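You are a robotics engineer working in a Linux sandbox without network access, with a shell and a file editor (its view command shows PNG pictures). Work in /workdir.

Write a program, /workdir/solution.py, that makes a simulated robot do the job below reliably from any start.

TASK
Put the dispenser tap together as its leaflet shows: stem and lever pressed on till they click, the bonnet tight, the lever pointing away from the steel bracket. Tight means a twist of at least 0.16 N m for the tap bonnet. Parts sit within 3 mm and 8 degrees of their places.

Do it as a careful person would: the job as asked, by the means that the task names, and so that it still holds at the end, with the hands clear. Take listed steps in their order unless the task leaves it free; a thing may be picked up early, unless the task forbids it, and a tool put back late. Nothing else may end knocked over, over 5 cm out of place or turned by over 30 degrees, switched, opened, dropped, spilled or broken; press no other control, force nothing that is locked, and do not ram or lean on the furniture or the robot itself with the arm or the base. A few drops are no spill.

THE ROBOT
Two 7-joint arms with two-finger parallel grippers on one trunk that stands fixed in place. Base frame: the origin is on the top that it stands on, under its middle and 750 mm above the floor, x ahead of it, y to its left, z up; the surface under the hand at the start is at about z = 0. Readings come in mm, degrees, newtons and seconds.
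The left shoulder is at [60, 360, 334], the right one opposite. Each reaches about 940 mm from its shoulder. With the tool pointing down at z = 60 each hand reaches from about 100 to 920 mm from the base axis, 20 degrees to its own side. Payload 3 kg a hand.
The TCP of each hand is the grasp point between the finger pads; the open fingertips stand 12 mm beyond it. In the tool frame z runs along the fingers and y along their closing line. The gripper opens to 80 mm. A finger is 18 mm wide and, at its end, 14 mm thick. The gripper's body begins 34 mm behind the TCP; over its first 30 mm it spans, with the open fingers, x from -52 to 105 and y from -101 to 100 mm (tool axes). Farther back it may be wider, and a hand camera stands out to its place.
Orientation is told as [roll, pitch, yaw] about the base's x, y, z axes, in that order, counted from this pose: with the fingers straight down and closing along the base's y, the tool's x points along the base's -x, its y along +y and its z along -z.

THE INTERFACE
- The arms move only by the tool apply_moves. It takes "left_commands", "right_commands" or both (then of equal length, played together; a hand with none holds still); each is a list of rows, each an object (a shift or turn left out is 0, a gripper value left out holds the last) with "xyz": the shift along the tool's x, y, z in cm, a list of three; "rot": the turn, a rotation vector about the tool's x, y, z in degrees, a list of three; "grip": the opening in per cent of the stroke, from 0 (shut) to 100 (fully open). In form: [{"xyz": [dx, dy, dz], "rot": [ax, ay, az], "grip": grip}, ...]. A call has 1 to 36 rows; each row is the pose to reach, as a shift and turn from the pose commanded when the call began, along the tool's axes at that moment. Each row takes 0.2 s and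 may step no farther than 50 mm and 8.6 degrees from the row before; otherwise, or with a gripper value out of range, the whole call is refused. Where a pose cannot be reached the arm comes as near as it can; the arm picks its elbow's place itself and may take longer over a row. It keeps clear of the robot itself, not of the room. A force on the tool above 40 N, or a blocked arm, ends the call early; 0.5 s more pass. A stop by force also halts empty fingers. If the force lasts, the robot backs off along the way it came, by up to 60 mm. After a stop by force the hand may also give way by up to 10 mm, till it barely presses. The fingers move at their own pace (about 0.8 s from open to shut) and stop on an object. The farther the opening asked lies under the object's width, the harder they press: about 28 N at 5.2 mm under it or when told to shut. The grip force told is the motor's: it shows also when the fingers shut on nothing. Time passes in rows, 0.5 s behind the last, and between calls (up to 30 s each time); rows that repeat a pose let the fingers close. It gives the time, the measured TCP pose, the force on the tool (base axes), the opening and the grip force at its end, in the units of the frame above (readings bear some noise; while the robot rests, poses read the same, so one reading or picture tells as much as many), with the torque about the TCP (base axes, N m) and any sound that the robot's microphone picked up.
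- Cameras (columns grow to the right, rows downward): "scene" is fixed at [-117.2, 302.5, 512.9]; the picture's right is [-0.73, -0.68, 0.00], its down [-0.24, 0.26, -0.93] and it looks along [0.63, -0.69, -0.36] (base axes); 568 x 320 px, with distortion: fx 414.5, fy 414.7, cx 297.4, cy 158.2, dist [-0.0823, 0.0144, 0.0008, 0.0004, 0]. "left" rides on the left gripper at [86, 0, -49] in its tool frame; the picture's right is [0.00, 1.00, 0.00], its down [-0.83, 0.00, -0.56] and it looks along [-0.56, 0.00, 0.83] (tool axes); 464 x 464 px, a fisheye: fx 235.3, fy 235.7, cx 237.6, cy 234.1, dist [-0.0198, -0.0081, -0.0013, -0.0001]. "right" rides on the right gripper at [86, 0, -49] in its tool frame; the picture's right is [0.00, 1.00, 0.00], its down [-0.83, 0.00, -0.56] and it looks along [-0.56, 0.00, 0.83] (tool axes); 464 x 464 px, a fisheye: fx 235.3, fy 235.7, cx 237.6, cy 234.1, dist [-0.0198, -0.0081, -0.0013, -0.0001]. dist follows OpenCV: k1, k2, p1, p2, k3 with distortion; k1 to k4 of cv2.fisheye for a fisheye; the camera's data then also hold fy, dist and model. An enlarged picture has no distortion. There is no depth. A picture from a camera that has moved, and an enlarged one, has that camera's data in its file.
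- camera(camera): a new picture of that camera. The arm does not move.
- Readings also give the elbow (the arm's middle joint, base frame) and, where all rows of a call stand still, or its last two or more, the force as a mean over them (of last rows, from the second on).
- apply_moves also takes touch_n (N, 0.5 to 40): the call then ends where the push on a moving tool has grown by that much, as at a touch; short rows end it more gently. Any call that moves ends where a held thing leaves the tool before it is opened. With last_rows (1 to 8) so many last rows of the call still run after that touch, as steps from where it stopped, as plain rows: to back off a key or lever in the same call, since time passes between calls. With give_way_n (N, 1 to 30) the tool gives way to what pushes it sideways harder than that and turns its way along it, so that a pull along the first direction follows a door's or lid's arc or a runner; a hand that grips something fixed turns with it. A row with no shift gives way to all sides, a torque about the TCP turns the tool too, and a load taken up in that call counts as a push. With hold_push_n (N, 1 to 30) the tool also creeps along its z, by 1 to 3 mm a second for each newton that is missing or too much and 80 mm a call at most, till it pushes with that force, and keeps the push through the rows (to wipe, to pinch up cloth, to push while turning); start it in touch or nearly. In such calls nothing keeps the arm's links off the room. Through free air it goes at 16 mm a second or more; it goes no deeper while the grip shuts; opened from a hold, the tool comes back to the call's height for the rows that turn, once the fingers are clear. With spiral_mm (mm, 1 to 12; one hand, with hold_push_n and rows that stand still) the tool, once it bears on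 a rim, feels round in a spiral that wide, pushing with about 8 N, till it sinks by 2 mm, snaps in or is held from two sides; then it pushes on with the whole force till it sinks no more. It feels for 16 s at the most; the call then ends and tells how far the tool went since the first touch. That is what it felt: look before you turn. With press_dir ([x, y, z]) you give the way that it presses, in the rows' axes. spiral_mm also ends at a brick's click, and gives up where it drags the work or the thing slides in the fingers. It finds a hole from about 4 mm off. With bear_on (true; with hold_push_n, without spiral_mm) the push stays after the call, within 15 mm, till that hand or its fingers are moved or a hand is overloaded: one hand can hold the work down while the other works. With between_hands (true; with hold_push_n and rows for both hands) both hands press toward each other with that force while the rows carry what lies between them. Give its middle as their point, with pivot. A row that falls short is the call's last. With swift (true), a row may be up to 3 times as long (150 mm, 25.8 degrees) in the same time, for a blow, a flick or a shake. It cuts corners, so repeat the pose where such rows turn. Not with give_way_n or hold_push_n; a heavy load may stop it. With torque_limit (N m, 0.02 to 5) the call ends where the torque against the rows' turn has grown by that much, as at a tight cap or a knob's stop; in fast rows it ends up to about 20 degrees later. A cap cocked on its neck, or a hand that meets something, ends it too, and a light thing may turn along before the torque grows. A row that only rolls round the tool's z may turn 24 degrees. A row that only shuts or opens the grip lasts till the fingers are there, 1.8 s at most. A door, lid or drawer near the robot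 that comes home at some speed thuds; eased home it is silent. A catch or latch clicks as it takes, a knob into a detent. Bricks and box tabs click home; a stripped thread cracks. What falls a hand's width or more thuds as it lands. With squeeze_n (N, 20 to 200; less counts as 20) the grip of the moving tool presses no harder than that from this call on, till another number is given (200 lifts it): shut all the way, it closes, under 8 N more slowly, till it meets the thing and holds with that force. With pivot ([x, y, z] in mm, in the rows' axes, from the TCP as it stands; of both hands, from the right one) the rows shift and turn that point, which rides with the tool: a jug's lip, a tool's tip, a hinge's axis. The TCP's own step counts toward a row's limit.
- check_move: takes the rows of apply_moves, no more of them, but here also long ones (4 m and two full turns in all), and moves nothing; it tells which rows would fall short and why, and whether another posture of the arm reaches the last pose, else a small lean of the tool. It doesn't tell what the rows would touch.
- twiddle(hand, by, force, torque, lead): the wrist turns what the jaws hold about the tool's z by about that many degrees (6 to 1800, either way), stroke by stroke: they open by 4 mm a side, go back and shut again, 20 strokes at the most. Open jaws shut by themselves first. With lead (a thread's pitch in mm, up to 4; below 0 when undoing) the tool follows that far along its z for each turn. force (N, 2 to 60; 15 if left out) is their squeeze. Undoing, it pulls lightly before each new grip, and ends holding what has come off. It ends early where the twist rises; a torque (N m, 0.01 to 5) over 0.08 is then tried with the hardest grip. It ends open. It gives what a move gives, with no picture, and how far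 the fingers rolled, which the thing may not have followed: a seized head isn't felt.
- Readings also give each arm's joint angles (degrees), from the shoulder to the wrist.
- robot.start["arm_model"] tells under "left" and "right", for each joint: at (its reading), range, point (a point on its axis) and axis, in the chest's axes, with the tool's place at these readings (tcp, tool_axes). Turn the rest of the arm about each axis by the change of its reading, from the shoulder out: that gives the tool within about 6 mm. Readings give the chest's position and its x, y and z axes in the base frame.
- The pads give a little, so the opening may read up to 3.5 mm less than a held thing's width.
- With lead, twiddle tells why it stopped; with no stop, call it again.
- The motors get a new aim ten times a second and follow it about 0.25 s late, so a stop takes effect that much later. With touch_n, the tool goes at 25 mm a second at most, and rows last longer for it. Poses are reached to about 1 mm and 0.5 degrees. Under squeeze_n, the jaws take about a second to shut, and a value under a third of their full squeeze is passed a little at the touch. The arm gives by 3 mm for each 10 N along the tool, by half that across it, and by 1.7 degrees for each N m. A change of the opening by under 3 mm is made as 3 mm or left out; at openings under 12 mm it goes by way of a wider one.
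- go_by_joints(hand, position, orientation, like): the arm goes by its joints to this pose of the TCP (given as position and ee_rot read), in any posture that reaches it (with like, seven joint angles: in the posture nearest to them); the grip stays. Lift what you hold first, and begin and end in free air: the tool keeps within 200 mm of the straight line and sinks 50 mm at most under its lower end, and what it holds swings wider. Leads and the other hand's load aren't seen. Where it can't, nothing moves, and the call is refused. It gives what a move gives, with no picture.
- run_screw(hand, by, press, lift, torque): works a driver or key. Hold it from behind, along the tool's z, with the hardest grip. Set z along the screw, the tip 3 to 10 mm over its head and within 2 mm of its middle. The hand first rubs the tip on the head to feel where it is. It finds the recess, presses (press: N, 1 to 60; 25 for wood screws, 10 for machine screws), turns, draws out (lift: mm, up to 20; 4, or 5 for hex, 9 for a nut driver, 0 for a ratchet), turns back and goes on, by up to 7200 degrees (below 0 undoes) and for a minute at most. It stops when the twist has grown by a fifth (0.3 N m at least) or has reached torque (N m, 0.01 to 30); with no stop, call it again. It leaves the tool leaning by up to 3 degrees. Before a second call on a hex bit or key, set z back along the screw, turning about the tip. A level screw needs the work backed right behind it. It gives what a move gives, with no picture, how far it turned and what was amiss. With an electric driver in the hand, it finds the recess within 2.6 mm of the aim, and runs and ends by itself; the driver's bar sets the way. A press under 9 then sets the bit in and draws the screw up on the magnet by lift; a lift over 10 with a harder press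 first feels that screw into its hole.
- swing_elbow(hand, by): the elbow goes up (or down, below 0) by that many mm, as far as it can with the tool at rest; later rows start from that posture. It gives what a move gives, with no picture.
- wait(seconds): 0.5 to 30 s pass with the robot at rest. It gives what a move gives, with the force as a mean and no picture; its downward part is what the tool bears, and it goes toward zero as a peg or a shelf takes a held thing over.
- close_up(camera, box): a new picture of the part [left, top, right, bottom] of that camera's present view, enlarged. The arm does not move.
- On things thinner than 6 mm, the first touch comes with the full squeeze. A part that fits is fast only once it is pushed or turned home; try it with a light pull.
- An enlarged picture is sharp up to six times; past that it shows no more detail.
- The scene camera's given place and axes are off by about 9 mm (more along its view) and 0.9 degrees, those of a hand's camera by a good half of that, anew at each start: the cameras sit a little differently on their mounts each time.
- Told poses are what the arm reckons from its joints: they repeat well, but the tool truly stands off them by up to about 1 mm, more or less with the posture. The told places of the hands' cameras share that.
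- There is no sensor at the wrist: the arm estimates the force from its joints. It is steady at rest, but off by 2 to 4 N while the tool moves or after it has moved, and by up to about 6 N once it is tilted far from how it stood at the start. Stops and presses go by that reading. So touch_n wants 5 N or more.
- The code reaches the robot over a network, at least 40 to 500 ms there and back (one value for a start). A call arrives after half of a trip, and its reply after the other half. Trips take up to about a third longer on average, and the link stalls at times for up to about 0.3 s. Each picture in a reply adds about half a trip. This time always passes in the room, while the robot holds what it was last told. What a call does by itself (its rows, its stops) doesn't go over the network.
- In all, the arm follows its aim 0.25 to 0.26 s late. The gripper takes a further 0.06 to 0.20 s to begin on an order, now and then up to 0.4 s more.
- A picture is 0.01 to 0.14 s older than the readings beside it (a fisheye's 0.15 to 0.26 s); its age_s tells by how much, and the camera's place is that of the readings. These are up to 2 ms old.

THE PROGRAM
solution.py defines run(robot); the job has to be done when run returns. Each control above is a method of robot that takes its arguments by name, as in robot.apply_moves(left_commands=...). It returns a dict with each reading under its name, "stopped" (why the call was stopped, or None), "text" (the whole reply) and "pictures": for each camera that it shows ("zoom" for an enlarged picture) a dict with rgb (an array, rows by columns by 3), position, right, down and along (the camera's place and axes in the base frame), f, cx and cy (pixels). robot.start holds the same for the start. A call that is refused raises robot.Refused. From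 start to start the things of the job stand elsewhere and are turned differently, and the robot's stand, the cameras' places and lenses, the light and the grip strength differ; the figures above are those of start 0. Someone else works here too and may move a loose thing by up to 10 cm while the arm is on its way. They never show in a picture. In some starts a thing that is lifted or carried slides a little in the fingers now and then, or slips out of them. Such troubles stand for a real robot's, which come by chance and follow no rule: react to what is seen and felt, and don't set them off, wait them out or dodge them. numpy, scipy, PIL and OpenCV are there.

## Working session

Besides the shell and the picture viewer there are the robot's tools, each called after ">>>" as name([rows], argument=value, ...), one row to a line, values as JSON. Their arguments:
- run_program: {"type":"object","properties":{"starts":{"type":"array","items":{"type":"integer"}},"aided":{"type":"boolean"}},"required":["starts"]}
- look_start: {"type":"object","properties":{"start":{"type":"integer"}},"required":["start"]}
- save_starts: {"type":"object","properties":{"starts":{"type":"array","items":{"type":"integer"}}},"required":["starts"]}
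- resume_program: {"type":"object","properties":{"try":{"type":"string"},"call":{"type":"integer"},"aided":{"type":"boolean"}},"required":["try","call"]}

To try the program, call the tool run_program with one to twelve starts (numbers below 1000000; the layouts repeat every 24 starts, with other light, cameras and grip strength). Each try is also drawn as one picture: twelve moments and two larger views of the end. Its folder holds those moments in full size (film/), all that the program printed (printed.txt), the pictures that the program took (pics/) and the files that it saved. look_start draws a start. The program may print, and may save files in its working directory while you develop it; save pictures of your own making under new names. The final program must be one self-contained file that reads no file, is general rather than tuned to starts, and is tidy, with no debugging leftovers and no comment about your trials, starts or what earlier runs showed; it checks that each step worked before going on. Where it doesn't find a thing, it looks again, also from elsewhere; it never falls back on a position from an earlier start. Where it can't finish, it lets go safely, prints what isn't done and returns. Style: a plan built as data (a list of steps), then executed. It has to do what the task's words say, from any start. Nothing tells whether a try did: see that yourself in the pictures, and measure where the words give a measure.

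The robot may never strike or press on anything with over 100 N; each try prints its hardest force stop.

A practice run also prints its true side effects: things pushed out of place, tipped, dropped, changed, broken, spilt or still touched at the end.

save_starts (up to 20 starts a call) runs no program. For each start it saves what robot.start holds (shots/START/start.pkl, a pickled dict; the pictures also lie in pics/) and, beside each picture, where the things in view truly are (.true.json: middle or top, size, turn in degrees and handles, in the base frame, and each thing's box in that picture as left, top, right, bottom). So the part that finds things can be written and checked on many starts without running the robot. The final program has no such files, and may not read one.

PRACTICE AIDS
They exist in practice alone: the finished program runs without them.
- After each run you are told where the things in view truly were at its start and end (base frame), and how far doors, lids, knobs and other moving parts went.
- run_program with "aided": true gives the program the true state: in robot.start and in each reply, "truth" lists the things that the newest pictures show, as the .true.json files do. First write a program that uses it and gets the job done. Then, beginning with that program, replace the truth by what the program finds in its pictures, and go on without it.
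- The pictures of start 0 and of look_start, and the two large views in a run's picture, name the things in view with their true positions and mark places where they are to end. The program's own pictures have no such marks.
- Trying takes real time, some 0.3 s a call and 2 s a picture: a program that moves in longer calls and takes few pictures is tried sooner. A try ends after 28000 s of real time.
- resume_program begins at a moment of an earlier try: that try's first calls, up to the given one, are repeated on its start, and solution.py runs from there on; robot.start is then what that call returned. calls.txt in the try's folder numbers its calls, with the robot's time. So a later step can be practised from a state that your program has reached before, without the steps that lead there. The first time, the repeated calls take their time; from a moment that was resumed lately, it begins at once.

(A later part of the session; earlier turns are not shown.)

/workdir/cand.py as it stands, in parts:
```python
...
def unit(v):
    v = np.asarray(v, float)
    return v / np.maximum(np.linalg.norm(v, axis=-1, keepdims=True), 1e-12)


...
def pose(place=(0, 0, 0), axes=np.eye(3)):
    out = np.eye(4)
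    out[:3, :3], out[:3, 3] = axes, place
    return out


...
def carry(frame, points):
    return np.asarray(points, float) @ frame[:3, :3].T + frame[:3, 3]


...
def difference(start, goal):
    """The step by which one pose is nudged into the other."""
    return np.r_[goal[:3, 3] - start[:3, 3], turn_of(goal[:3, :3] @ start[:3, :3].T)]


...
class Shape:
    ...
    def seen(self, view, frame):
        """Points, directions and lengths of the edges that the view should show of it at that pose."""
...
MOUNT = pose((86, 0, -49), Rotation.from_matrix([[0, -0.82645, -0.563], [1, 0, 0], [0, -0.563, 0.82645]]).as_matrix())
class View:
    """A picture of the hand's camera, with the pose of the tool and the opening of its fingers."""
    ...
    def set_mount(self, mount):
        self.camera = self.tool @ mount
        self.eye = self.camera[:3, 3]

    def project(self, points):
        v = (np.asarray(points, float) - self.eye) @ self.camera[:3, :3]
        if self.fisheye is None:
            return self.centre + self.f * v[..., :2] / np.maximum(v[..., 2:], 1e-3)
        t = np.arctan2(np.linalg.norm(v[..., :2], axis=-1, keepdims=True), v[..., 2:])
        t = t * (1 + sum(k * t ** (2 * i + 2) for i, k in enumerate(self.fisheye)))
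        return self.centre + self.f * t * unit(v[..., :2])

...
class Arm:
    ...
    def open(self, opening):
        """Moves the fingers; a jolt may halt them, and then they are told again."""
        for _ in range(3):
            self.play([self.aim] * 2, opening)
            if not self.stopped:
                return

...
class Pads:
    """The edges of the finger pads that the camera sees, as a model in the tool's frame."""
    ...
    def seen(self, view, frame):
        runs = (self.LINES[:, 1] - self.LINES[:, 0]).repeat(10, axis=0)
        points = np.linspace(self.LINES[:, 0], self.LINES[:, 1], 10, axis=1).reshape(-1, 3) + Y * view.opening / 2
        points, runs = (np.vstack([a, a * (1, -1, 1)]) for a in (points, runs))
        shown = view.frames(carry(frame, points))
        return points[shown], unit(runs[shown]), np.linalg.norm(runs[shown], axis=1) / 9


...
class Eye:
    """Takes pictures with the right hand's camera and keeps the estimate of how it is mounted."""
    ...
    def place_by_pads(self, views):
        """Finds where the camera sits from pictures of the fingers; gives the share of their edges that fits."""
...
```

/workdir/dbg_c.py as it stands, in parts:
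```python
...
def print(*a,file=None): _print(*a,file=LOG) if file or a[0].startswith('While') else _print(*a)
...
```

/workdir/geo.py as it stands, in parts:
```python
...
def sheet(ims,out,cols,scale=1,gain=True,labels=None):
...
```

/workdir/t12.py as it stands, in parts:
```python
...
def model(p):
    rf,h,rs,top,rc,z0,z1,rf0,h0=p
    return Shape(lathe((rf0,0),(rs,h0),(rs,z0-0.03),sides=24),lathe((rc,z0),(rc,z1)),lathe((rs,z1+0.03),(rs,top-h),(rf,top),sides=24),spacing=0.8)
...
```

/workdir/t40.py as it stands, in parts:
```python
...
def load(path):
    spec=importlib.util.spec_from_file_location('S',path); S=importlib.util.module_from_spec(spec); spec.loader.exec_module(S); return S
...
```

```bash
cd /workdir && cat src/h_eye.py src/i_survey.py
```

```text
# ---------------------------------------------------------------- the hand's camera

class Pads:
    """The edges of the finger pads that the camera sees, as a model in the tool's frame."""

    LINES = np.array([((6.73, 2.04, 11.05), (7.2, 8.54, 10.84)), ((-8.82, 1.01, -5.55), (-8.71, 7.01, -5.75)),
                      ((8.89, 9.48, -5), (8.77, 9.49, 8)), ((7.51, 8.05, -6.11), (-7.5, 8.08, -6.11)),
                      ((-8.71, 0.06, -5.5), (-8.6, 0, -1.01))])

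    def seen(self, view, frame):
        runs = (self.LINES[:, 1] - self.LINES[:, 0]).repeat(10, axis=0)
        points = np.linspace(self.LINES[:, 0], self.LINES[:, 1], 10, axis=1).reshape(-1, 3) + Y * view.opening / 2
        points, runs = (np.vstack([a, a * (1, -1, 1)]) for a in (points, runs))
        shown = view.frames(carry(frame, points))
        return points[shown], unit(runs[shown]), np.linalg.norm(runs[shown], axis=1) / 9


def aimed(place, target, yaw):
    """The tool's pose that has the camera at the place, looking at the target, its picture's foot toward yaw."""
    along = unit(np.subtract(target, place))
    right = unit(np.cross(heading(yaw), along))
    return pose(place, np.c_[right, np.cross(along, right), along]) @ inverse(MOUNT)


class Eye:
    """Takes pictures with the right hand's camera and keeps the estimate of how it is mounted."""

    def __init__(self, robot, arm):
        self.robot, self.arm, self.mount = robot, arm, MOUNT
        self.lens = View(robot.start["pictures"]["right"], np.eye(4), 80, np.eye(4))

    def view(self, picture):
        axes = np.c_[picture["right"], picture["down"], picture["along"]] @ MOUNT[:3, :3].T
        tool = pose(self.arm.tool[:3, 3], Rotation.from_matrix(axes).as_matrix())
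        return View(picture, tool, self.arm.opening, self.mount)

    def wide(self):
        return self.view(self.robot.camera(camera="right")["pictures"]["right"])

    def patch(self, middle, half):
        """An enlarged picture of a square of sight lines, given by their slopes to the camera's axis."""
        corners = box(middle[0] + half * np.array([-1, 1]), middle[1] + half * np.array([-1, 1]), [1])
        u, v = self.lens.project(corners).T.reshape(2, 2, 2)
        edge = len(self.lens.rgb) - 1
        left, top = np.clip([u[0].max(), v[:, 0].max()], 0, edge - 24)
        right, bottom = np.clip([u[1].min(), v[:, 1].min()], [left + 24, top + 24], edge)
        reply = self.robot.close_up(camera="right", box=[int(round(a)) for a in (left, top, right, bottom)])
        return self.view(reply["pictures"]["zoom"])

    def close(self, points, border):
        """An enlarged picture of the points, with a border of so many mm."""
        points = carry(inverse(self.arm.tool @ self.mount), points)
        depth = np.maximum(points[:, 2:], 20)
        slopes = np.clip(points[:, :2] / depth, -1.3, 1.3)
        low, high = (slopes - border / depth).min(0), (slopes + border / depth).max(0)
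        return self.patch((low + high) / 2, max((high - low).max() / 2, 0.17))

    def place_by_pads(self, views):
        """Finds where the camera sits from pictures of the fingers; gives the share of their edges that fits."""
        local = [View(view.picture, np.eye(4), view.opening, MOUNT) for view in views]
        sight = unit(-MOUNT[:3, 3])
        sideways = grid(9, 0.9) @ np.array([Y, np.cross(sight, Y), sight])
        found = search(Pads(), local, [pose(sight * d) for d in range(-21, 22, 2)], sideways, 0.9, 4)
        frame, support = max((fit(Pads(), local, f, springs(20, 20, 20, 0.01, 0.01, 0.01), [2, 1.2, 0.8, 0.5, 0.4])
                              for f in found), key=lambda result: result[1])
        self.mount = inverse(frame) @ MOUNT
        return support


# ---------------------------------------------------------------- surveying the table

# Where the camera stands, what it looks at, and how it is turned.
STATIONS = ((((290, -240, 400), (330, -340, 0), 25), ((270, -350, 400), (330, -440, 0), -20),
             ((450, -380, 400), (340, -400, 0), 0)),
            (((370, -170, 400), (330, -240, 0), 10), ((240, -300, 410), (340, -330, 0), 0),
             ((380, -375, 400), (330, -460, 0), -8)))
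TILES, TILE_HALF = list(itertools.product((-0.62, 0, 0.62), (-0.35, 0.27))), 0.36
# Maps of the table have one cell to the millimetre, rows along x and columns along y.
MAP_CORNER, MAP_SIZE = np.array([60, -820]), (600, 940)
COARSE_MAP = np.dstack(np.mgrid[:MAP_SIZE[0]:5, :MAP_SIZE[1]:5, :1][..., 0]) + np.r_[MAP_CORNER, 0.0]


def enlarged(coarse):
    """A map of every fifth cell, drawn out to all cells."""
    return cv2.warpAffine(coarse.astype(np.float32), 5 * np.eye(2, 3), MAP_SIZE[::-1], borderMode=cv2.BORDER_REPLICATE)


def cell_of(points):
    return np.round(np.asarray(points)[..., :2] - MAP_CORNER).astype(int)


class Station:
    """The pictures from one standpoint, and the map of the table that they give.

    colours are logarithms, zero for the table's middle tone.
    """

    def __init__(self, wide, tiles):
        self.wide, self.tiles = wide, tiles
        pixels = wide.project(COARSE_MAP)
        coarse = sample(wide.rgb, pixels) + 1.0
        total, weight = sample(wide.rgb, enlarged(pixels)).astype(np.float32) / 10, np.full(MAP_SIZE, 0.1, np.float32)
        for tile in tiles:
            pixels, inside = tile.project(COARSE_MAP), tile.frames(COARSE_MAP)
            if inside.sum() > 100:
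                gain = np.median(coarse[inside] / (sample(tile.rgb, pixels)[inside] + 1.0), axis=0)
                pixels = enlarged(np.clip(pixels, -500, 1000))
                share = np.clip(np.minimum(pixels, len(tile.rgb) - 1 - pixels).min(2), 0, 40)
                total += sample(tile.rgb, pixels) * share[..., None] * gain.astype(np.float32)
                weight += share
        shown = wide.shows(COARSE_MAP.reshape(-1, 3)).reshape(COARSE_MAP.shape[:2])
        self.shown = enlarged(ndimage.binary_erosion(shown, iterations=3, border_value=1)) > 0.99
        sharp = np.log(total / weight[..., None] + 8)
        self.colours = cv2.GaussianBlur(sharp, (0, 0), 1)
        self.texture = np.clip(abs((sharp - self.colours).mean(2)) / 0.06 - 0.3, 0, 1)
        self.colours -= np.median(self.colours[self.shown & (weight > 1)], axis=0)
        slope = np.linalg.norm([cv2.Sobel(self.colours, cv2.CV_32F, *d) / 8 for d in ((1, 0), (0, 1))], axis=(0, 3))
        self.edges = np.clip(slope / 0.04 - 0.5, 0, 1)
        self.open = self.shown.copy()

    def shadow(self, points, height=0.0):
        """Where the points show on the map of the level at that height."""
        eye = self.wide.eye
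        return eye + (points - eye) * (eye[2] - height) / np.maximum(eye[2] - points[:, 2:], 30)

    def cover(self, clouds, frame, border):
        """The cells of the map that convex solids hide."""
        mask = np.zeros(MAP_SIZE, np.uint8)
        for cloud in clouds:
            cells = cell_of(self.shadow(carry(frame, cloud)))[:, ::-1]
            cv2.fillConvexPoly(mask, cv2.convexHull(cells.astype(np.int32)), 1)
        return cv2.dilate(mask, cv2.getStructuringElement(cv2.MORPH_ELLIPSE, (2 * border + 1,) * 2)) > 0

    def block(self, clouds, frame, border):
        self.open &= ~self.cover(clouds, frame, border)

    def mute(self, model, frame):
        """Weakens a known thing's edges in the map."""
        mask = np.zeros(MAP_SIZE, np.uint8)
        for row, column in cell_of(self.shadow(carry(frame, model.seen(self.wide, frame)[0]))):
            cv2.circle(mask, (int(column), int(row)), 3, 1, -1)
        self.texture[mask > 0] *= 0.5

    def cue(self, part):
        """Where the map has the look of the part."""
        red, green, blue = np.moveaxis(self.colours, 2, 0)
        if part is CUP:
            return red - green > 0.4
        if part is LEVER:
            return blue - red > 0.6
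        grey = abs(red - blue) < 0.3
        if part is STEM:
            around = cv2.morphologyEx(green, cv2.MORPH_CLOSE, np.ones((25, 25), np.uint8))
            return np.clip((around - green) / 0.4 - 0.5, 0, 1) * grey * cv2.blur(self.edges, (9, 9))
        if part is BONNET:
            around = cv2.morphologyEx(blue, cv2.MORPH_OPEN, np.ones((51, 51), np.uint8))
            return np.clip((blue - around) / 0.3 - 0.5, 0, 1) * grey * (cv2.blur(self.edges, (15, 15)) > 0.1)
        return self.texture

    def tiles_of(self, points):
        return [tile for tile in self.tiles if tile.frames(points).any()]

    def best_tile(self, point):
        return min(self.tiles, key=lambda tile: abs(tile.project(point) - len(tile.rgb) / 2).max())


def blend(maps, masks):
    """The mean of one map from each station, over those that see a cell; what only one sees counts half."""
    return (np.array(maps) * masks).sum(0) / np.maximum(np.sum(masks, axis=0), 2)


def best_line(evidence, slopes, length):
    """The best stretch of that length nearly along the map's rows: mean evidence, middle cell, slope."""
    rows, columns = evidence.shape
    best = []
    for slope in slopes:
        shear = np.array([[1, 0, 0], [slope, 1, -slope * columns / 2]])
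        sheared = cv2.warpAffine(evidence.astype(np.float32), shear, (columns, rows),
                                 flags=cv2.INTER_LINEAR | cv2.WARP_INVERSE_MAP)
        means = cv2.blur(sheared, (length, 1), borderType=cv2.BORDER_CONSTANT)
        row, column = np.unravel_index(means.argmax(), means.shape)
        best.append((means.max(), np.array([row + slope * (column - columns / 2), column]), slope))
    return max(best, key=lambda line: line[0])


def find_wall(stations):
    """The pose of the wall on the right: origin on its foot, y into the room."""
    def dark_line(station):
        grey = cv2.GaussianBlur(station.colours.mean(2), (0, 0), sigmaX=1, sigmaY=4)
        return np.clip((np.roll(grey, 6, 1) + np.roll(grey, -6, 1) - 2 * grey) / 0.12, 0, 1)

    evidence = blend([dark_line(s) for s in stations], [s.shown for s in stations])
    past_the_arm = int(SHOULDER[1] - 100 - MAP_CORNER[1])
    strength, cell, slope = best_line(evidence[:, :past_the_arm].T, np.arange(-0.2, 0.2, 0.005), 400)
    if strength < 0.35:
        raise Failed("the wall's foot is not to be seen")
    return pose([*(cell[::-1] + MAP_CORNER), 0], turn(Z * np.degrees(np.arctan(slope))))


def find_leaflet(stations):
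    """The pose of the leaflet that stands behind the work."""
    def brightening(station):
        grey = cv2.GaussianBlur(station.colours[..., 0], (0, 0), sigmaX=4, sigmaY=1)
        return np.clip((np.roll(grey, -2, 0) - np.maximum(np.roll(grey, 2, 0), np.roll(grey, 5, 0))) / 0.12, 0, 1)

    evidence = blend([brightening(s) for s in stations], [s.shown for s in stations])
    evidence[:300] = 0
    strength, cell, slope = best_line(evidence, np.arange(-0.5, 0.5, 0.008), 420)
    if strength < 0.25:
        raise Failed("the leaflet's foot is not to be seen")
    frame = pose([*(cell + MAP_CORNER), 0], turn(-Z * np.degrees(np.arctan(slope))))
    views = [s.wide for s in stations]
    frame, = search(LEAFLET, views, [frame], np.outer(np.arange(-40, 41, 2), frame[:3, 1]), 2.5, 1)
    return fit(LEAFLET, views, frame, springs(2, 10, 0.1, 0.1, 0.1, 0.5), [6, 4, 3])[0]


def peaks(cue, count, apart, least):
    """Places on the table where a map is highest."""
    cue, found = cue.copy(), []
    while len(found) < count and cue.max() > least:
        cell = np.unravel_index(cue.argmax(), cue.shape)
        found.append(np.r_[cell + MAP_CORNER, 0.0])
        cv2.circle(cue, (int(cell[1]), int(cell[0])), apart, 0, -1)
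    return found


def wood_patches(stations):
    """The corners of a rectangle round each wooden thing."""
    warm = [s.colours[..., :2].mean(2) - s.colours[..., 2] > 0.25 for s in stations]
    warmth = blend(warm, [s.shown for s in stations])
    wood = cv2.morphologyEx((warmth > 0.45).astype(np.uint8), cv2.MORPH_OPEN, np.ones((9, 9), np.uint8))
    outlines = cv2.findContours(wood, cv2.RETR_EXTERNAL, cv2.CHAIN_APPROX_SIMPLE)[0]
    return [np.c_[cv2.boxPoints(cv2.minAreaRect(o))[:, ::-1] + MAP_CORNER, np.zeros(4)]
            for o in outlines if cv2.contourArea(o) > 2500]


def fit_board(stations, corners):
    """The pose of the parts board in a wooden patch, and the share of its edges that fits."""
    long = max(corners[1] - corners[0], corners[2] - corners[1], key=np.linalg.norm)
    views = [tile for s in stations for tile in s.tiles_of(np.vstack([corners, corners.mean(0)]))]
    guesses = [pose(corners.mean(0), turn(Z * (yaw_of(long) + by))) for by in (-6, 0, 6)]
    stiffness = springs(9, 9, 2, 0.5, 0.5, 5)
    frame, _ = fit(BOARD, views, search(BOARD, views, guesses, grid(24, 3), 3, 1)[0], stiffness, [6, 4, 2])
    return max((fit(BOARD, views, spun(frame, side), stiffness, [2, 1.5, 1]) for side in (0, 180)), key=last)


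def calibrate(mount, tap, tap_views, pad_views):
    """Refines the camera's mount and the tap's pose together, from pictures of the tap and of the fingers."""
    def through(view, thing):
        return view.camera @ inverse(view.tool @ thing[0]) @ thing[1]

    sightings = [(v, TAP, lambda m, t, v=v: through(v, (m, t))) for v in tap_views]
    sightings += [(v, Pads(), lambda m, t, v=v: through(v, (m, v.tool))) for v in pad_views]
    level_tap = pose(tap[:3, 3] * (1, 1, 0), turn(Z * yaw_of(tap[:3, 0])))
    stiffness = springs(9, 9, 9, 0.7, 0.7, 0.7, 9, 9, 0.3, 0.05, 0.05, 3)
    return adjust(sightings, [mount, tap], stiffness, [3, 2, 1.5, 1, 1, 0.7, 0.5], [mount, level_tap])[0]


def fit_part(part, views, guess, reach, tilt):
    """Fits a lying part, letting its slant change by about tilt degrees, and its height if there are several views."""
    stiffness = springs(9, 9, max(tilt / 3, 0.15) if len(views) > 1 else 0.1, tilt, tilt, 30)
    return fit(part.shape, views, guess, stiffness, [reach, 2, 1.3, 1, 0.7, 0.7], part.middle)


def or_leaning(part, views, frame, support, enough):
    """The fit of a part at rest or, where that is not good enough, that of a leaning one if it is clearly better."""
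    if support > enough:
        return frame, support
    sight = unit(carry(frame, part.middle) - views[0].eye)
    starts = [shifted(frame, by * sight) for by in ((0,) if len(views) > 1 else (0, 2, -2, -4, -6))]
    fits = [fit_part(part, views, fit_part(part, views, start, 4, 30)[0], 2, 30) for start in starts]
    fits = [(f, s - part.doubt) for f, s in fits if carry(f, part.skin)[:, 2].min() > -2.5]
    return max([(frame, support), *fits], key=last)


def locate_resting(part, views, place, levels, up):
    """The likeliest pose of a part that lies near the place with that side up, and how well it fits."""
    guesses = [frame for level in levels for frame in part.resting(up, range(0, 360, 12), (*place[:2], level))]
    guesses = search(part.shape, views, guesses, grid(15, 1.5), 1.5, 4)
    return or_leaning(part, views, *max((fit_part(part, views, g, 3, 0.2) for g in guesses), key=last), part.sure)


def locate_any(part, views, place, levels):
    """The same for a part that has fallen over or leans on something."""
    heights = np.arange(0, levels[-1] - levels[0] + 8, 3.5)
    slants = [np.eye(3)] if part.round else [turn(Z * roll) for roll in range(0, 360, 20)]
    guesses = [part.lying(turn(Z * yaw) @ turn(Y * tilt) @ slant, (*place[:2], levels[0]))
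               for tilt in range(0, 181, 18) for slant in slants
               for yaw in np.linspace(0, 360, int(20 * np.sin(np.radians(tilt))) + 1, endpoint=False)]
    guesses = search(part.shape, views, guesses, grid(12.5, 2.5, heights), 2.5, 90)
    guesses = search(part.shape, views, guesses, grid(2.4, 1.2, (-2.4, -1.2, 0, 1.2, 2.4)), 1.2, 10)
    frame, support = max((fit_part(part, views, g, 5, 15) for g in guesses), key=last)
    found = [locate_resting(part, views, place, levels, up) for up in part.rests]
    return max([found[0], (frame, support - part.doubt)] + [(f, s - part.doubt / 2) for f, s in found[1:]], key=last)


def locate_closely(part, view, frame, levels):
    """The pose of a lying part in a close picture; unless it fits very well as expected, other ways are tried."""
    middle = carry(frame, part.middle)
    guesses = [pivoted(frame, middle, turn(by * Z)) for by in (0, -8, 8, -16, 16)]
    guesses = [frame] + search(part.shape, [view], guesses, grid(8, 1), 1, 2)
    found, support = max((fit_part(part, [view], g, 2, 0.3) for g in guesses), key=last)
    if support > part.sure + 0.2:
        return found, support
    others = [locate_resting(part, [view], middle, levels, up) for up in part.rests]
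    others = [(f, s) for f, s in others if s > max(support + 0.06, part.sure + 0.05)]
    return or_leaning(part, [view], *max([(found, support), *others], key=last), part.sure + 0.2)


def fit_held(part, view, guess, grip, lifted):
    """The pose of a part between the fingers, and how well it fits.

    One picture tells little of distance. So, if it has moved at all, a lifted part is taken to have slid downward,
    and one that was just gripped along the table or upward; either may have swivelled. Other distances are tried last.
    """
    closing = view.tool[:3, 1]
    point, down = carry(guess, grip.point), unit(closing * closing[2] - Z)
    sight, shape = unit(point - view.eye), part.squeezed(closing @ guess[:3, :3], view.opening)

    def attempt(start, way):
        swivel = np.linalg.norm(difference(guess, start)[3:])
        moved = np.linalg.norm(carry(start, grip.point) - point) + swivel / 3
        outer = np.kron(np.eye(2), np.c_[np.cross(closing, way), closing, way])
        stiffness = outer @ springs(0.5 + moved / 4, 1, 3, part.sway, part.sway, part.sway) @ outer.T
        stiffness[:3, :3] += np.outer(sight, sight) / (0.35 + moved / 4) ** 2
        frame, support = fit(shape, [view], start, stiffness, [2, 1.3, 1, 0.7, 0.5, 0.5], grip.point)
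        doubt = 0.03 * (moved > 0.1) + moved / 100 + 0.012 * (swivel > 1) / part.sway
        return part.unspun(frame, guess), support - doubt

    ways = [down] if lifted else [down, np.cross(closing, down)]
    swivels = [turn(by * closing) for by in range(-36, 37, 3) if lifted or abs(by) < 10]
    swivels += [turn(by * (guess[:3, 2] if lifted else Z)) for by in range(-24, 25, 4) if not part.round]
    swivelled, starts = [pivoted(guess, point, axes) for axes in swivels], [(guess, np.cross(closing, sight))]
    for way, (frames, keep) in itertools.product(ways, (([guess], 1), (swivelled, 4))):
        slides = np.outer(np.arange(-8, 12, 0.5), way)
        starts += [(start, way) for start in search(shape, [view], frames, slides, 0.6, keep)]
    best = max(itertools.starmap(attempt, starts), key=last)
    if best[1] < part.sure + 0.1 and part.crisp:
        best = max([best] + [attempt(shifted(best[0], by * sight), down) for by in (-6, -4, -2, 2, 4, 6)], key=last)
    return best


def cup_signs(view, tap):
    """Whether the cup's red shows in the body's mouth, and whether it is home: a dark hole in it and the rim bare."""
    def tones(points):
        return sample(colours, view.project(carry(tap, points))[None])[0]

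    colours = np.log(cv2.GaussianBlur(view.rgb.astype(np.float32), (0, 0), 1.5) + 8)
    eye, top = carry(inverse(tap), view.eye), CUP.seat + CUP.top
    face = lathe((6.5, top), (8.5, top))
    in_mouth = face + (eye - face) * (RIM - top) / (eye[2] - top)
    face = tones(face[np.linalg.norm(in_mouth[:, :2], axis=1) < 10])
    hole, rim = tones(lathe((1, top), (2.5, top))), tones(lathe((12.5, RIM), (13, RIM)))
    least_red, most_red = np.percentile(rim[:, 0] - rim[:, 1], (20, 85))
    red = np.median(face[:, 0] - face[:, 1]) > least_red + 0.25
    darker = np.median(face[:, 0]) - np.percentile(hole[:, 0], 20)
    return red, red and darker > 0.25 and most_red < least_red + 0.2


def fit_in_tap(part, views, tap):
    """The pose of a part that should sit in the tap, or None if it does not show there.

    The cup's edges are dim in the bore, so it is known by its colour.
    """
    red, home = cup_signs(views[-1], tap) if part is CUP else (True, False)
    if home or not red:
        return shifted(spun(tap, 180), part.seat * Z) if home else None
    heights = np.arange(part.seat - 1, part.landing + 1.1, 0.5)
    guess, = search(part.shape, views, [spun(tap, 180)], grid(part.play, 0.8, heights), 0.7, 1)
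    tight, loose = springs(0.3, 0.3, 3, 1, 1, 10), springs(2, 2, 5, 9, 9, 20)
    straight, support = fit(part.shape, views, guess, tight, [1.5, 1, 0.7, 0.5, 0.5], part.middle)
    if support > 0.66:
        return straight
    middle = carry(guess, part.middle)
    starts = [pivoted(guess, middle, turn(by * heading(yaw))) for by in (0, 9, 18, 28) for yaw in range(0, 360, 45)]
    starts += [spun(guess, by) for by in range(10, 360, 10) if not part.round]
    starts = search(part.shape, views, starts, grid(4.5, 1.5, np.arange(0, part.brink - part.seat, 1.5)), 1.5, 4)
    fits = [fit(part.shape, views, start, loose, [2, 1.3, 1, 0.7, 0.5], part.middle) for start in starts]
    askew, askew_support = max(fits, key=last)
    if askew_support > max(0.63, support + 0.12):
        return askew
    return straight if support > 0.48 else None


class World:
    """What stands on the table: the obstacles, the poses of the loose parts and the heights of those in the tap."""

    def __init__(self):
        self.tap, self.board, self.fixed, self.places, self.seated = None, None, [], {}, {}
        self.missed, self.taken_from = ({part: [] for part in PARTS} for _ in range(2))

    def read_room(self, stations):
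        """Finds the wall and the leaflet, behind which all counts as wall too; gives the wooden patches before them."""
        wall, leaflet = find_wall(stations), find_leaflet(stations)
        self.fixed = [Solid([box((-400, 1400), (-1400, 900), (-200, 0))], margin=0.8),
                      Solid([box((-900, 900), (-300, 0), (0, 1500))], wall, 1.5),
                      Solid([LEAFLET_BULK], leaflet, 3), Solid([TRUNK]), Solid([FOOT]), Solid([LEFT_ARM]),
                      Solid([box((carry(leaflet, LEAFLET_BULK)[:, 0].max(), 1400), (-1400, 900), (0, 1500))])]
        for station in stations:
            station.block([LEAFLET_BULK], leaflet, 8)
            station.block([box((-900, 900), (-900, 0), [0])], wall, 5)
            station.block([lathe((90, 0), (75, 250)) + SHOULDER * (1, 1, 0), TRUNK], np.eye(4), 12)
        return wood_patches(stations)

    def find_tap(self, stations):
        """The pose of the tap's body on its bracket, and the pictures that show it."""
        woods = [np.vstack([corners, corners + 25 * Z]) for corners in self.read_room(stations)]
        busy = blend([s.edges for s in stations], [s.open & ~s.cover(woods, np.eye(4), 10) for s in stations])
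        busy = cv2.GaussianBlur(busy, (0, 0), 18)
        for place in peaks(busy, 4, 60, 0.02):
            views = [s.best_tile(place + 30 * Z) for s in stations]
            guesses = [pose(place, turn(Z * yaw)) for yaw in range(0, 360, 10)]
            guesses = search(TAP, views, guesses, grid(42, 3), 3, 3)
            fits = [fit(TAP, views, guess, springs(9, 9, 3, 0.3, 0.3, 9), [5, 3, 2, 1.5, 1]) for guess in guesses]
            frame, support = max(fits, key=last)
            if support > 0.3:
                return frame, [tile for s in stations for tile in s.tiles_of(carry(frame, TAP.points))]
        raise Failed("the tap's body is not to be seen")

    def read(self, stations):
        """Finds all that can have moved."""
        boards = [(None, 0.35)]
        for corners in self.read_room(stations):
            if corners[:, 1].min() < self.tap[1, 3] + 60:
                boards.append(fit_board(stations, corners))
                continue
            self.fixed.append(Solid(OTHER_KIT, pose(corners.min(0)), 5))
            for station in stations:
                station.block(OTHER_KIT, pose(corners.min(0)), 6)
        self.board = max(boards, key=last)[0]
        if self.board is not None:
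            self.fixed.append(Solid([BOARD.clouds[0], *PEGS], self.board, 0.8))
        self.read_parts(stations)

    def levels(self, place):
        """The heights that a part near that place may lie on."""
        if self.board is None:
            return [0.0]
        outside = (abs(carry(inverse(self.board), place)) - BOARD.points.max(0))[:2].max()
        return [level for level, possible in ((0.0, outside > -22), (BOARD_TOP, outside < 22)) if possible]

    def parts(self, but=None):
        frames = {**self.places, **{part: self.in_tap(height) for part, height in self.seated.items()}}
        return [(part, frame) for part, frame in frames.items() if part is not but]

    def blockers(self, but=None):
        things = [(TAP, self.tap), (NUT, self.tap), (BOARD, self.board)]
        things += [(part.shape, frame) for part, frame in self.parts(but)]
        return [(shape, frame) for shape, frame in things if frame is not None]

    def solids(self, but=None):
        tap = [] if self.tap is None else [Solid(TAP_BULK, self.tap, 1.5)]
        return self.fixed + tap + [Solid(part.bulk, frame, 1) for part, frame in self.parts(but)]

    def in_tap(self, height):
        """A part's pose on the tap's axis; its x, the lever's paddle, points away from the bracket."""
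        return spun(shifted(self.tap, height * Z), 180)

    def read_parts(self, stations):
        """Finds as many of the loose parts as it can, the most striking first."""
        self.places = {}
        for station in stations:
            station.block(TAP_BULK[:4], self.tap, 3)
            station.mute(TAP, self.tap)
            for part, frame in self.parts():
                station.block(part.bulk, frame, 4)
            if self.board is not None:
                station.mute(BOARD, self.board)
        for part in (LEVER, CUP, STEM, BONNET, SPRING):
            frame = None if part in self.seated else self.find(part, stations)
            if frame is not None:
                self.places[part] = frame
                for station in stations:
                    station.block(part.bulk, frame, 4)

    def find(self, part, stations):
        """The part's pose, or None. Places where a close look has missed it are tried last."""
        def misses(match):
            return sum(np.linalg.norm((match[1] - other)[:2]) < 20 for other in self.missed[part])

        cue = blend([s.cue(part) for s in stations], [s.open for s in stations])
        cue = cv2.GaussianBlur(cue, (0, 0), part.radius / 2)
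        eye = np.mean([s.wide.eye for s in stations], axis=0)
        places = [place + (eye - place) * (np.mean(self.levels(place)) + 9) / eye[2]
                  for place in peaks(cue, 4, int(part.radius) + 8, max(0.6 * cue.max(), 0.05))]
        for usual, place in sorted(itertools.product((True, False), places), key=misses):
            views = [s.best_tile(place) for s in stations]
            for view in views:
                view.blockers[1:] = self.blockers()
            frame, support = (locate_resting(part, views, place, self.levels(place), part.rests[0]) if usual
                              else locate_any(part, views, place, self.levels(place)))
            if support > part.sure - (0 if usual else 0.15):
                return frame
        return None
```

```bash
cd /workdir && cat dbg.py; cat t40.py; ls runs/061_start204/pics | head -70 | tr '\n' ' '; cat src/l_job.py
```

```text
# ================================================================ development overlay
import pickle, time, traceback
np.set_printoptions(suppress=True,linewidth=200,precision=1)
LOG=open('log.txt','w')
def log(*a): print(*a,file=LOG); LOG.flush()
NCALL=[0]; CROPS=[]; WK=[]
_print=print
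def print(*a,file=None): _print(*a,file=LOG) if file or a[0].startswith('While') else _print(*a)
def overlay(view,pairs,label,extra=None):
    im=view.rgb.astype(np.float32); im=(255*np.clip(im/np.percentile(im,99.5),0,1)**0.7).astype(np.uint8)
    for (model,frame),col in zip(pairs,((0,255,0),(255,0,255),(255,255,0))):
        for u in view.project(carry(frame,model.seen(view,frame)[0])):
            cv2.circle(im,(int(round(u[0]*16)),int(round(u[1]*16))),10,col,-1,cv2.LINE_AA,4)
    n=len(CROPS); CROPS.append(n)
    cv2.putText(im,'%d %s'%(n,label),(4,18),0,0.6,(0,0,0),4); cv2.putText(im,'%d %s'%(n,label),(4,18),0,0.6,(255,255,0),1)
    cv2.imwrite('o%03d.jpg'%n,im[...,::-1])
    w=WK[0].world
    pickle.dump(dict(pic={k:v for k,v in view.picture.items()},tool=view.tool,op=view.opening,camera=view.camera,frames=[f for m,f in pairs],label=label,extra=extra,
        tap=w.tap,board=w.board,fixed=[(s.shape.clouds,s.margin) for s in w.fixed],seated={p.name:h for p,h in w.seated.items()},places={p.name:f for p,f in w.places.items()},truth=dict(WK[0].robot.truth)),open('o%03d.pkl'%n,'wb'))
    return n
class Spy:
    def __init__(s,r): s.r=r; s.start=r.start if 'right' in r.start.get('pictures',{}) else {**r.wait(seconds=0.5),'pictures':r.camera(camera='right')['pictures']}; s.Refused=r.Refused; s.truth={}
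    def __getattr__(s,name):
        f=getattr(s.r,name)
        def g(**k):
            try: r=f(**k)
            except s.Refused as e: log('REFUSED',name,str(e)[:300],k.get('like') and np.array(k['like'])); raise
            NCALL[0]+=1
            for t in r.get('truth',[]) or []: s.truth[t['name']]=t
            if name not in('camera','close_up','check_move'):
                o=' '.join('%s=%s'%(a[:3],b) for a,b in k.items() if a not in('right_commands','left_commands','hand','position','orientation','like'))
                x=[l for l in r['text'].split('\n') if l and not l.strip().startswith(('left','right_','chest','clock','truth','right joints allow','stopped','stops so far'))]
                q=np.array(r['right_joint angles']); dev=' dev %.0f'%abs(q-k['like']).max() if k.get('like') else ''
                log('#%d t%.0f'%(NCALL[0],r['clock']),name[:2],len(k.get('right_commands',[])) or '',o,np.array(r['right_position']),str(q.round().astype(int).tolist()).replace(' ','') if name[0]=='g' or r['stopped'] else '','F',np.array(r['right_wrist_force']),r['right_torque'][2],'op',r['right_opening'],round(r['right_grip_force']),dev,('STOP '+r['stopped'].replace('(right hand)','')[:70]) if r['stopped'] else '',' / '.join(x)[:300])
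            return r
        return g
def pz(part,f): return '%s mid %s tilt %.1f az %.0f yaw %.1f'%(part.name,carry(f,part.middle),angle(f[:3,2],Z),yaw_of(f[:3,2]),yaw_of(f[:3,0]))
_TN={'seal cup':'seal cup','stem':'valve stem','spring':'tap spring','bonnet':'tap bonnet','lever':'blue tap lever'}
def tru(part):
    t=WK[0].robot.truth.get(_TN[part.name]); return 'TRUE %s tilt %s'%(t['centre'],t.get('tilt')) if t else ''
_fh=fit_held
def fit_held(part,view,guess,grip,lifted):
    f,s=_fh(part,view,guess,grip,lifted); n=overlay(view,[(part.shape,f)],'held %.2f'%s,(part.name,guess,grip.point,grip.tool,grip.width,lifted))
    a,b=inverse(view.tool)@guess,inverse(view.tool)@f
    log('  o%d held'%n,pz(part,f),'sup %.2f'%s,'point',carry(b,grip.point),'moved',carry(b,grip.point)-carry(a,grip.point),difference(a,b)[3:],tru(part)); return f,s
_ol=locate_closely
def locate_closely(part,view,frame,levels):
    f,s=_ol(part,view,frame,levels)
    log('  o%d look'%overlay(view,[(part.shape,f)],'look %.2f'%s,(part.name,frame)),pz(part,f),'sup %.2f'%s,tru(part))
    return f,s
_fi=fit_in_tap
def fit_in_tap(part,views,tap):
    f=_fi(part,views,tap)
    log('  o%d INTAP'%overlay(views[-1],[] if f is None else [(part.shape,f)],'in',(part.name,)),part.name,*(['None'] if f is None else [(f-tap)[:3,3]+Z*tap[2,3],'tilt %.1f yaw %.1f'%(angle(f[:3,2],Z),yaw_of(f[:3,0])),'sup %.2f'%fit(part.shape,views,f,springs(*[.01]*6),[0.5])[1]]),tru(part)); return f
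_ti=Worker.tap_in
def _tap_in(self,view):
    t=self.world.tap; f=_ti(self,view); log('  tap',f[:3,3],'by',difference(t,f)[:3],'sight',unit(self.world.tap[:3,3]+70*Z-view.eye)); return f
Worker.tap_in=_tap_in
_rd=World.read
def _read(self,st):
    _rd(self,st); log('SURVEY tap',self.tap[:3,3],'board',None if self.board is None else self.board[:3,3],*['\n    '+pz(p,f)+' '+tru(p) for p,f in self.places.items()])
World.read=_read
def pitch_of(g): return round(float(np.degrees(np.arctan2(g.tool[2,0],-g.tool[2,2]))))
_bp=Planner.best_pick
def _best(self,frame):
    t=time.time(); r=_bp(self,frame)
    if r[1] is None: log('PICK NONE',pz(self.part,frame))
    else:
        same,grip,reach=r[1]
        log('PICK',self.part.name,'cost %.0f'%r[0],'point',grip.point,'w',grip.width,'rough'*grip.rough,'pitch',pitch_of(grip),'lean %.0f'%angle(reach.goal[:3,2],-Z),'goal',reach.goal[:3,3],'open %.1f'%reach.opening,'q',reach.joints.round(),'%.0fs'%(time.time()-t))
    return r
Planner.best_pick=_best
def _wrap(name,after=None):
    f=getattr(Worker,name)
    def g(self,*a):
        r=f(self,*a); after(self,r); return r
    def h(self,*a):
        log(name.upper(),'call',NCALL[0]); return f(self,*a)
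    setattr(Worker,name,g if after else h)
for _n in ('lay_down','feel_in','press','let_go'): _wrap(_n)
_wrap('twist',lambda w,r: log('TWIST %.2f'%r))
_sk=Arm.sink
def _sink(self,*a):
    r=_sk(self,*a); w=WK[0]; log('SUNK push %.1f'%r,'' if w.part is None else 'held at %s'%w.held()[:3,3]); return r
Arm.sink=_sink
def _save(w):
    W=w.world
    pickle.dump(dict(mount=w.eye.mount,tap=W.tap,board=W.board,fixed=[(s.shape.clouds,s.margin) for s in W.fixed],places={p.name:f for p,f in W.places.items()},seated={p.name:h for p,h in W.seated.items()},clicked=[p.name for p in w.clicked]),open('state%d.pkl'%NCALL[0],'wb'))
def _load(w,path):
    d=pickle.load(open(path,'rb')); W=w.world; N={p.name:p for p in PARTS}
    w.eye.mount,W.tap,W.board=d['mount'],d['tap'],d['board']; W.fixed=[Solid(c,margin=m) for c,m in d['fixed']]
    W.places={N[k]:f for k,f in d['places'].items()}; W.seated={N[k]:h for k,h in d['seated'].items()}; w.clicked={N[k] for k in d['clicked']}
_co=carry_out
RESUME=None
def carry_out(worker,aim,action,*things):
    if not WK:
        WK.append(worker)
        if RESUME: _load(worker,RESUME[0])
    if RESUME and aim in [s[0] for s in PLAN[:RESUME[1]]]: return True
    log('STEP',aim,'call',NCALL[0],'cpu %.0f'%time.process_time()); _save(worker)
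    def act(w,*t):
        try: return action(w,*t)
        except (Failed,w.robot.Refused): raise
        except Exception: log('CRASH',traceback.format_exc()); raise
    return _co(worker,aim,act,*things)
_run=run
def run(robot):
    try: _run(Spy(robot)); log('END call',NCALL[0],'cpu %.0f'%time.process_time())
    except Exception: log('CRASH',traceback.format_exc()); raise
_ld=Worker.lay_down
def _lay(self,plan):
    if plan is not None:
        f=plan.goal@inverse(self.grip.tool); log('LAYPLAN',pz(self.part,f),'up',f[2,:3].round(2).tolist(),'rest',nearest_rest(self.part,f)[0],'lean %.0f'%angle(plan.goal[:3,2],-Z),'pitch',pitch_of(self.grip),'firm',self.grip.firm,self.grip.rough)
    return _ld(self,plan)
Worker.lay_down=_lay
import sys,glob,pickle,time,numpy as np
import importlib.util
def load(path):
    spec=importlib.util.spec_from_file_location('S',path); S=importlib.util.module_from_spec(spec); spec.loader.exec_module(S); return S
np.set_printoptions(suppress=True,precision=1,linewidth=200)
def states(S,part):
    out={}
    for d in sorted(glob.glob('runs/0[345]*_start*')):
        if int(d[5:8])<38: continue
        st=int(d.split('start')[1]); fs=sorted(glob.glob(d+'/state*.pkl'),key=lambda f:int(f.split('state')[-1][:-4]))
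        for f in fs:
            s=pickle.load(open(f,'rb'))
            if s['tap'] is not None and len(s['seated'])==S.PARTS.index(part): out[st%24]=s; break
    return out
def world(S,d,part):
    N={p.name:p for p in S.PARTS}
    W=S.World(); W.tap,W.board=d['tap'],d['board']; W.fixed=[S.Solid(c,margin=m) for c,m in d['fixed']]
    W.places={N[k]:f for k,f in d['places'].items() if N[k] is not part}; W.seated={N[k]:h for k,h in d['seated'].items()}
    return W
if __name__=='__main__':
    S=load('final_c.py'); st=states(S,S.SPRING); print(sorted(st))
    for k in sorted(st):
        d=st[k]; W=world(S,d,S.SPRING); w=W.fixed[1].shape.points; l=W.fixed[2].shape.points
        top=w[(w[:,2]==0)]; top=top[np.argsort(-top[:,1])[:2]]
        y=lambda x: np.interp(x,*top[np.argsort(top[:,0])][:,:2].T)
        print(k,'tap',W.tap[:2,3],'wall y at 300,473: %.0f %.0f'%(y(300),y(473)),'leaflet foot',l[l[:,2]<2][:,:2].round().tolist(),'spring',d['places'].get('spring',np.eye(4))[:3,3])
000_left.json 000_left.png 000_right.json 000_right.png 000_scene.json 000_scene.png 006_zoom.json 006_zoom.png 008_zoom.json 008_zoom.png 010_right.json 010_right.png 011_zoom.json 011_zoom.png 012_zoom.json 012_zoom.png 014_zoom.json 014_zoom.png 015_zoom.json 015_zoom.png 016_zoom.json 016_zoom.png 017_zoom.json 017_zoom.png 018_zoom.json 018_zoom.png 020_right.json 020_right.png 021_zoom.json 021_zoom.png 022_zoom.json 022_zoom.png 023_zoom.json 023_zoom.png 024_zoom.json 024_zoom.png 025_zoom.json 025_zoom.png 026_zoom.json 026_zoom.png 027_zoom.json 027_zoom.png 029_right.json 029_right.png 030_zoom.json 030_zoom.png 032_zoom.json 032_zoom.png 033_zoom.json 033_zoom.png 034_zoom.json 034_zoom.png 035_zoom.json 035_zoom.png 036_zoom.json 036_zoom.png 037_zoom.json 037_zoom.png 039_zoom.json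 039_zoom.png 041_zoom.json 041_zoom.png 044_right.json 044_right.png 045_zoom.json 045_zoom.png 046_zoom.json 046_zoom.png 047_zoom.json 047_zoom.png 

# ---------------------------------------------------------------- the job

PLAN = (
    ("move the left hand out of the way", Worker.park_left_hand),
    ("find the tap and its parts", Worker.first_survey),
    ("put the seal cup into the body", Worker.put_in, CUP),
    ("put the stem into the seal cup", Worker.put_in, STEM),
    ("press the stem till it clicks", Worker.press_home, STEM),
    ("put the spring over the stem", Worker.put_in, SPRING),
    ("put the bonnet on the body", Worker.put_in, BONNET),
    ("screw the bonnet tight", Worker.screw_down, BONNET),
    ("put the lever on the stem, pointing away from the bracket", Worker.put_in, LEVER),
    ("press the lever till it clicks", Worker.press_home, LEVER),
)
LAST_STEP = ("take the hand away", Worker.withdraw)
ATTEMPTS = 14


def carry_out(worker, aim, action, *things):
    """Tries a step till it works or the attempts are spent; tells which. No trouble ends the program."""
    for _ in range(ATTEMPTS):
        try:
            action(worker, *things)
            return True
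        except Exception as trouble:
            print(f"While trying to {aim}: {trouble}")
    return False


def run(robot):
    worker = Worker(robot)
    left = list(itertools.dropwhile(lambda step: carry_out(worker, *step), PLAN))
    if not carry_out(worker, *LAST_STEP):
        left.append(LAST_STEP)
    print("Not done: " + "; ".join(step[0] for step in left) if left else "The tap is assembled.")
```

```bash
cd /workdir && cat > t60.py <<'E'
import sys,glob,json,pickle,numpy as np,cv2
from t40 import load
from geo import sheet
def pic(p):
    d=json.load(open(p[:-4]+'.json')); d['rgb']=cv2.imread(p)[...,::-1].copy(); return d
def view(S,p,op,mount=None):
    d=pic(p)
    axes=np.c_[d['right'],d['down'],d['along']]@S.MOUNT[:3,:3].T
    R=S.Rotation.from_matrix(axes).as_matrix()
    tool=S.pose(np.array(d['position'])-R@S.MOUNT[:3,3],R)
    return S.View(d,tool,op,S.MOUNT if mount is None else mount)
def survey(S,run,k=0):
    fs=[f for f in sorted(glob.glob(run+'/pics/*.png')) if '000_' not in f][26*k:26*k+26]
    pads=[view(S,fs[0],30.3),view(S,fs[1],80)]; pics=[]
    for i in range(3):
        b=fs[2+8*i:10+8*i]; pics.append((view(S,b[0],80),[view(S,f,80) for f in b[1:7]])); pads.append(view(S,b[7],80))
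    return pads,pics
def draw(S,v,model,frame):
    im=v.rgb.astype(np.float32); im=(255*np.clip(im/np.percentile(im,99.5),0,1)**0.7).astype(np.uint8)
    for u in v.project(S.carry(frame,model.seen(v,frame)[0])): cv2.circle(im,(int(round(u[0]*16)),int(round(u[1]*16))),14,(0,255,0),-1,cv2.LINE_AA,4)
    return im
if __name__=='__main__':
    S=load('cand.py'); ims=[]
    for k in (0,1):
        pads,pics=survey(S,sys.argv[1],k)
        e=S.Eye.__new__(S.Eye); s=e.place_by_pads(pads); print(k,s,e.mount[:3,3]-S.MOUNT[:3,3])
        for v in pads: v.set_mount(e.mount); ims.append(draw(S,v,S.Pads(),v.tool))
    sheet(ims,'v/m1.png',5,scale=0.8,gain=False)
    m=pickle.load(open(sys.argv[1]+'/state65.pkl','rb'))['mount']; print(S.difference(S.MOUNT,m))
E
cat src/[a-z]_*.py > cand.py; python3 t60.py runs/061_start204; cat runs/061_start204/pics/006_zoom.json
```

```text
0 0.26187245855766006 [11.6  3.1  4.1]
1 0.47321673114997537 [-13.3  -7.3  17.1]
[-9.4 -6.2 14.8 -0.4  0.4 -0.8]
{"position": [296.3, -410.5, 377.8], "right": [-0.001, 1.0, -0.0008], "down": [0.826, 0.0012, 0.5637], "along": [0.5637, -0.0001, -0.826], "f": 582.8, "cx": 232.1, "cy": -37.1, "age_s": 0.177}
```

View /workdir/v/m1.png

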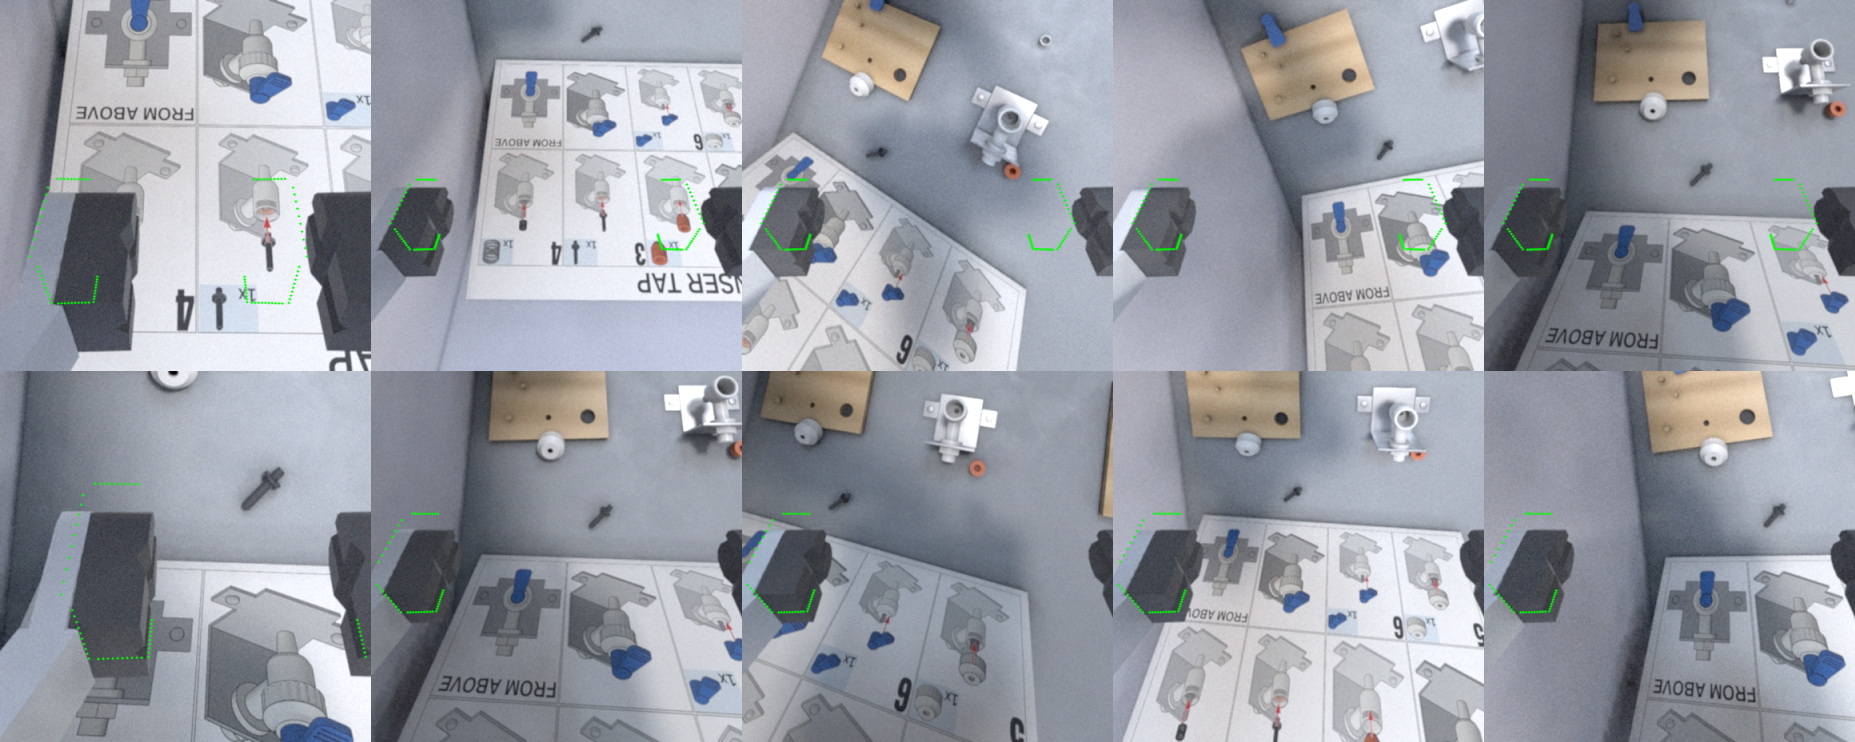

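```bash
cd /workdir && cat > t61.py <<'E'
import sys,glob,time,numpy as np
from t40 import load
from t60 import survey
S=load(sys.argv[1])
runs=[d for d in sorted(glob.glob('runs/0*_start*')) if int(d[5:8])>=44]
seen=set()
for d in runs[::-1]:
    st=int(d.split('start')[1])
    if st in seen or st%2!=int(sys.argv[2]): continue
    try: pads,pics=survey(S,d)
    except Exception as e: continue
    if pads[0].fisheye is not None or pics[0][0].fisheye is None: continue
    seen.add(st)
    e=S.Eye.__new__(S.Eye); t=time.time(); s=e.place_by_pads(pads)
    o=e.mount[:3,3]-S.MOUNT[:3,3]; sight=S.unit(-S.MOUNT[:3,3])
    print(d[5:],'%.2f'%s,np.array([o[1],o@np.cross(sight,S.Y),o@sight]),'%.1fs'%(time.time()-t),flush=True)
E
sed 's/sideways = grid(9, 0.9)/sideways = grid(18, 0.9)/; s/range(-21, 22, 2)/range(-27, 28, 2)/' cand.py > candA.py
(python3 t61.py candA.py 0 > o_a.txt & python3 t61.py candA.py 1 > o_b.txt; wait); cat o_a.txt o_b.txt | sort -k2 -n | awk 'NR<=14||NR%10==0'; cat o_a.txt o_b.txt | wc -l; python3 - <<'E'
import re,numpy as np
a=np.array([[float(x) for x in re.findall(r'\[(.*)\]',l)[0].split()] for l in open('/workdir/o_a.txt').readlines()+open('/workdir/o_b.txt').readlines()])
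print(a.mean(0),a.std(0),a.min(0),a.max(0))
E
grep 204 o_a.txt
```

```text
053_start184 0.60 [-6.6 -0.7  2.9] 1.0s
053_start177 0.66 [ 0.5  1.3 -4.7] 1.1s
045_start149 0.68 [-3.1  1.8  5.2] 1.0s
045_start148 0.69 [ 4.5  2.6 -3.7] 1.0s
050_start162 0.69 [ 5.   9.1 -5.5] 1.0s
054_start192 0.69 [ -0.4   6.  -11.9] 1.0s
045_start144 0.71 [-0.3  0.5 -0.7] 1.1s
051_start164 0.71 [0.2 5.4 3.3] 1.0s
061_start207 0.71 [ 0.7  3.7 -1.7] 1.1s
061_start211 0.71 [-5.6  2.   3.9] 1.5s
054_start189 0.72 [-1.3  0.1 -1.7] 1.0s
054_start196 0.72 [ 5.  -3.7  6.1] 1.3s
053_start180 0.73 [0.5 4.1 0.1] 1.1s
061_start206 0.74 [-3.6  5.6  1.6] 1.1s
050_start163 0.86 [2.2 0.3 0.6] 1.0s
050_start159 0.91 [ 2.4 -0.3  0.7] 1.1s
053_start178 0.93 [ 1.5  2.1 -3.3] 1.2s
051_start175 0.96 [ 3.5 -0.9  1.7] 1.1s
051_start174 0.98 [-2.8  0.2 -2.6] 1.2s
053_start182 0.99 [ 5.7 -2.2  5.8] 1.1s
74
[-0.24864865 -0.04189189 -0.36756757] [2.9724975  4.18733634 5.67924405] [ -7.1 -12.  -12.4] [ 5.7  9.1 12.7]
061_start204 0.98 [ -6.7 -12.   12.7] 1.1s
```

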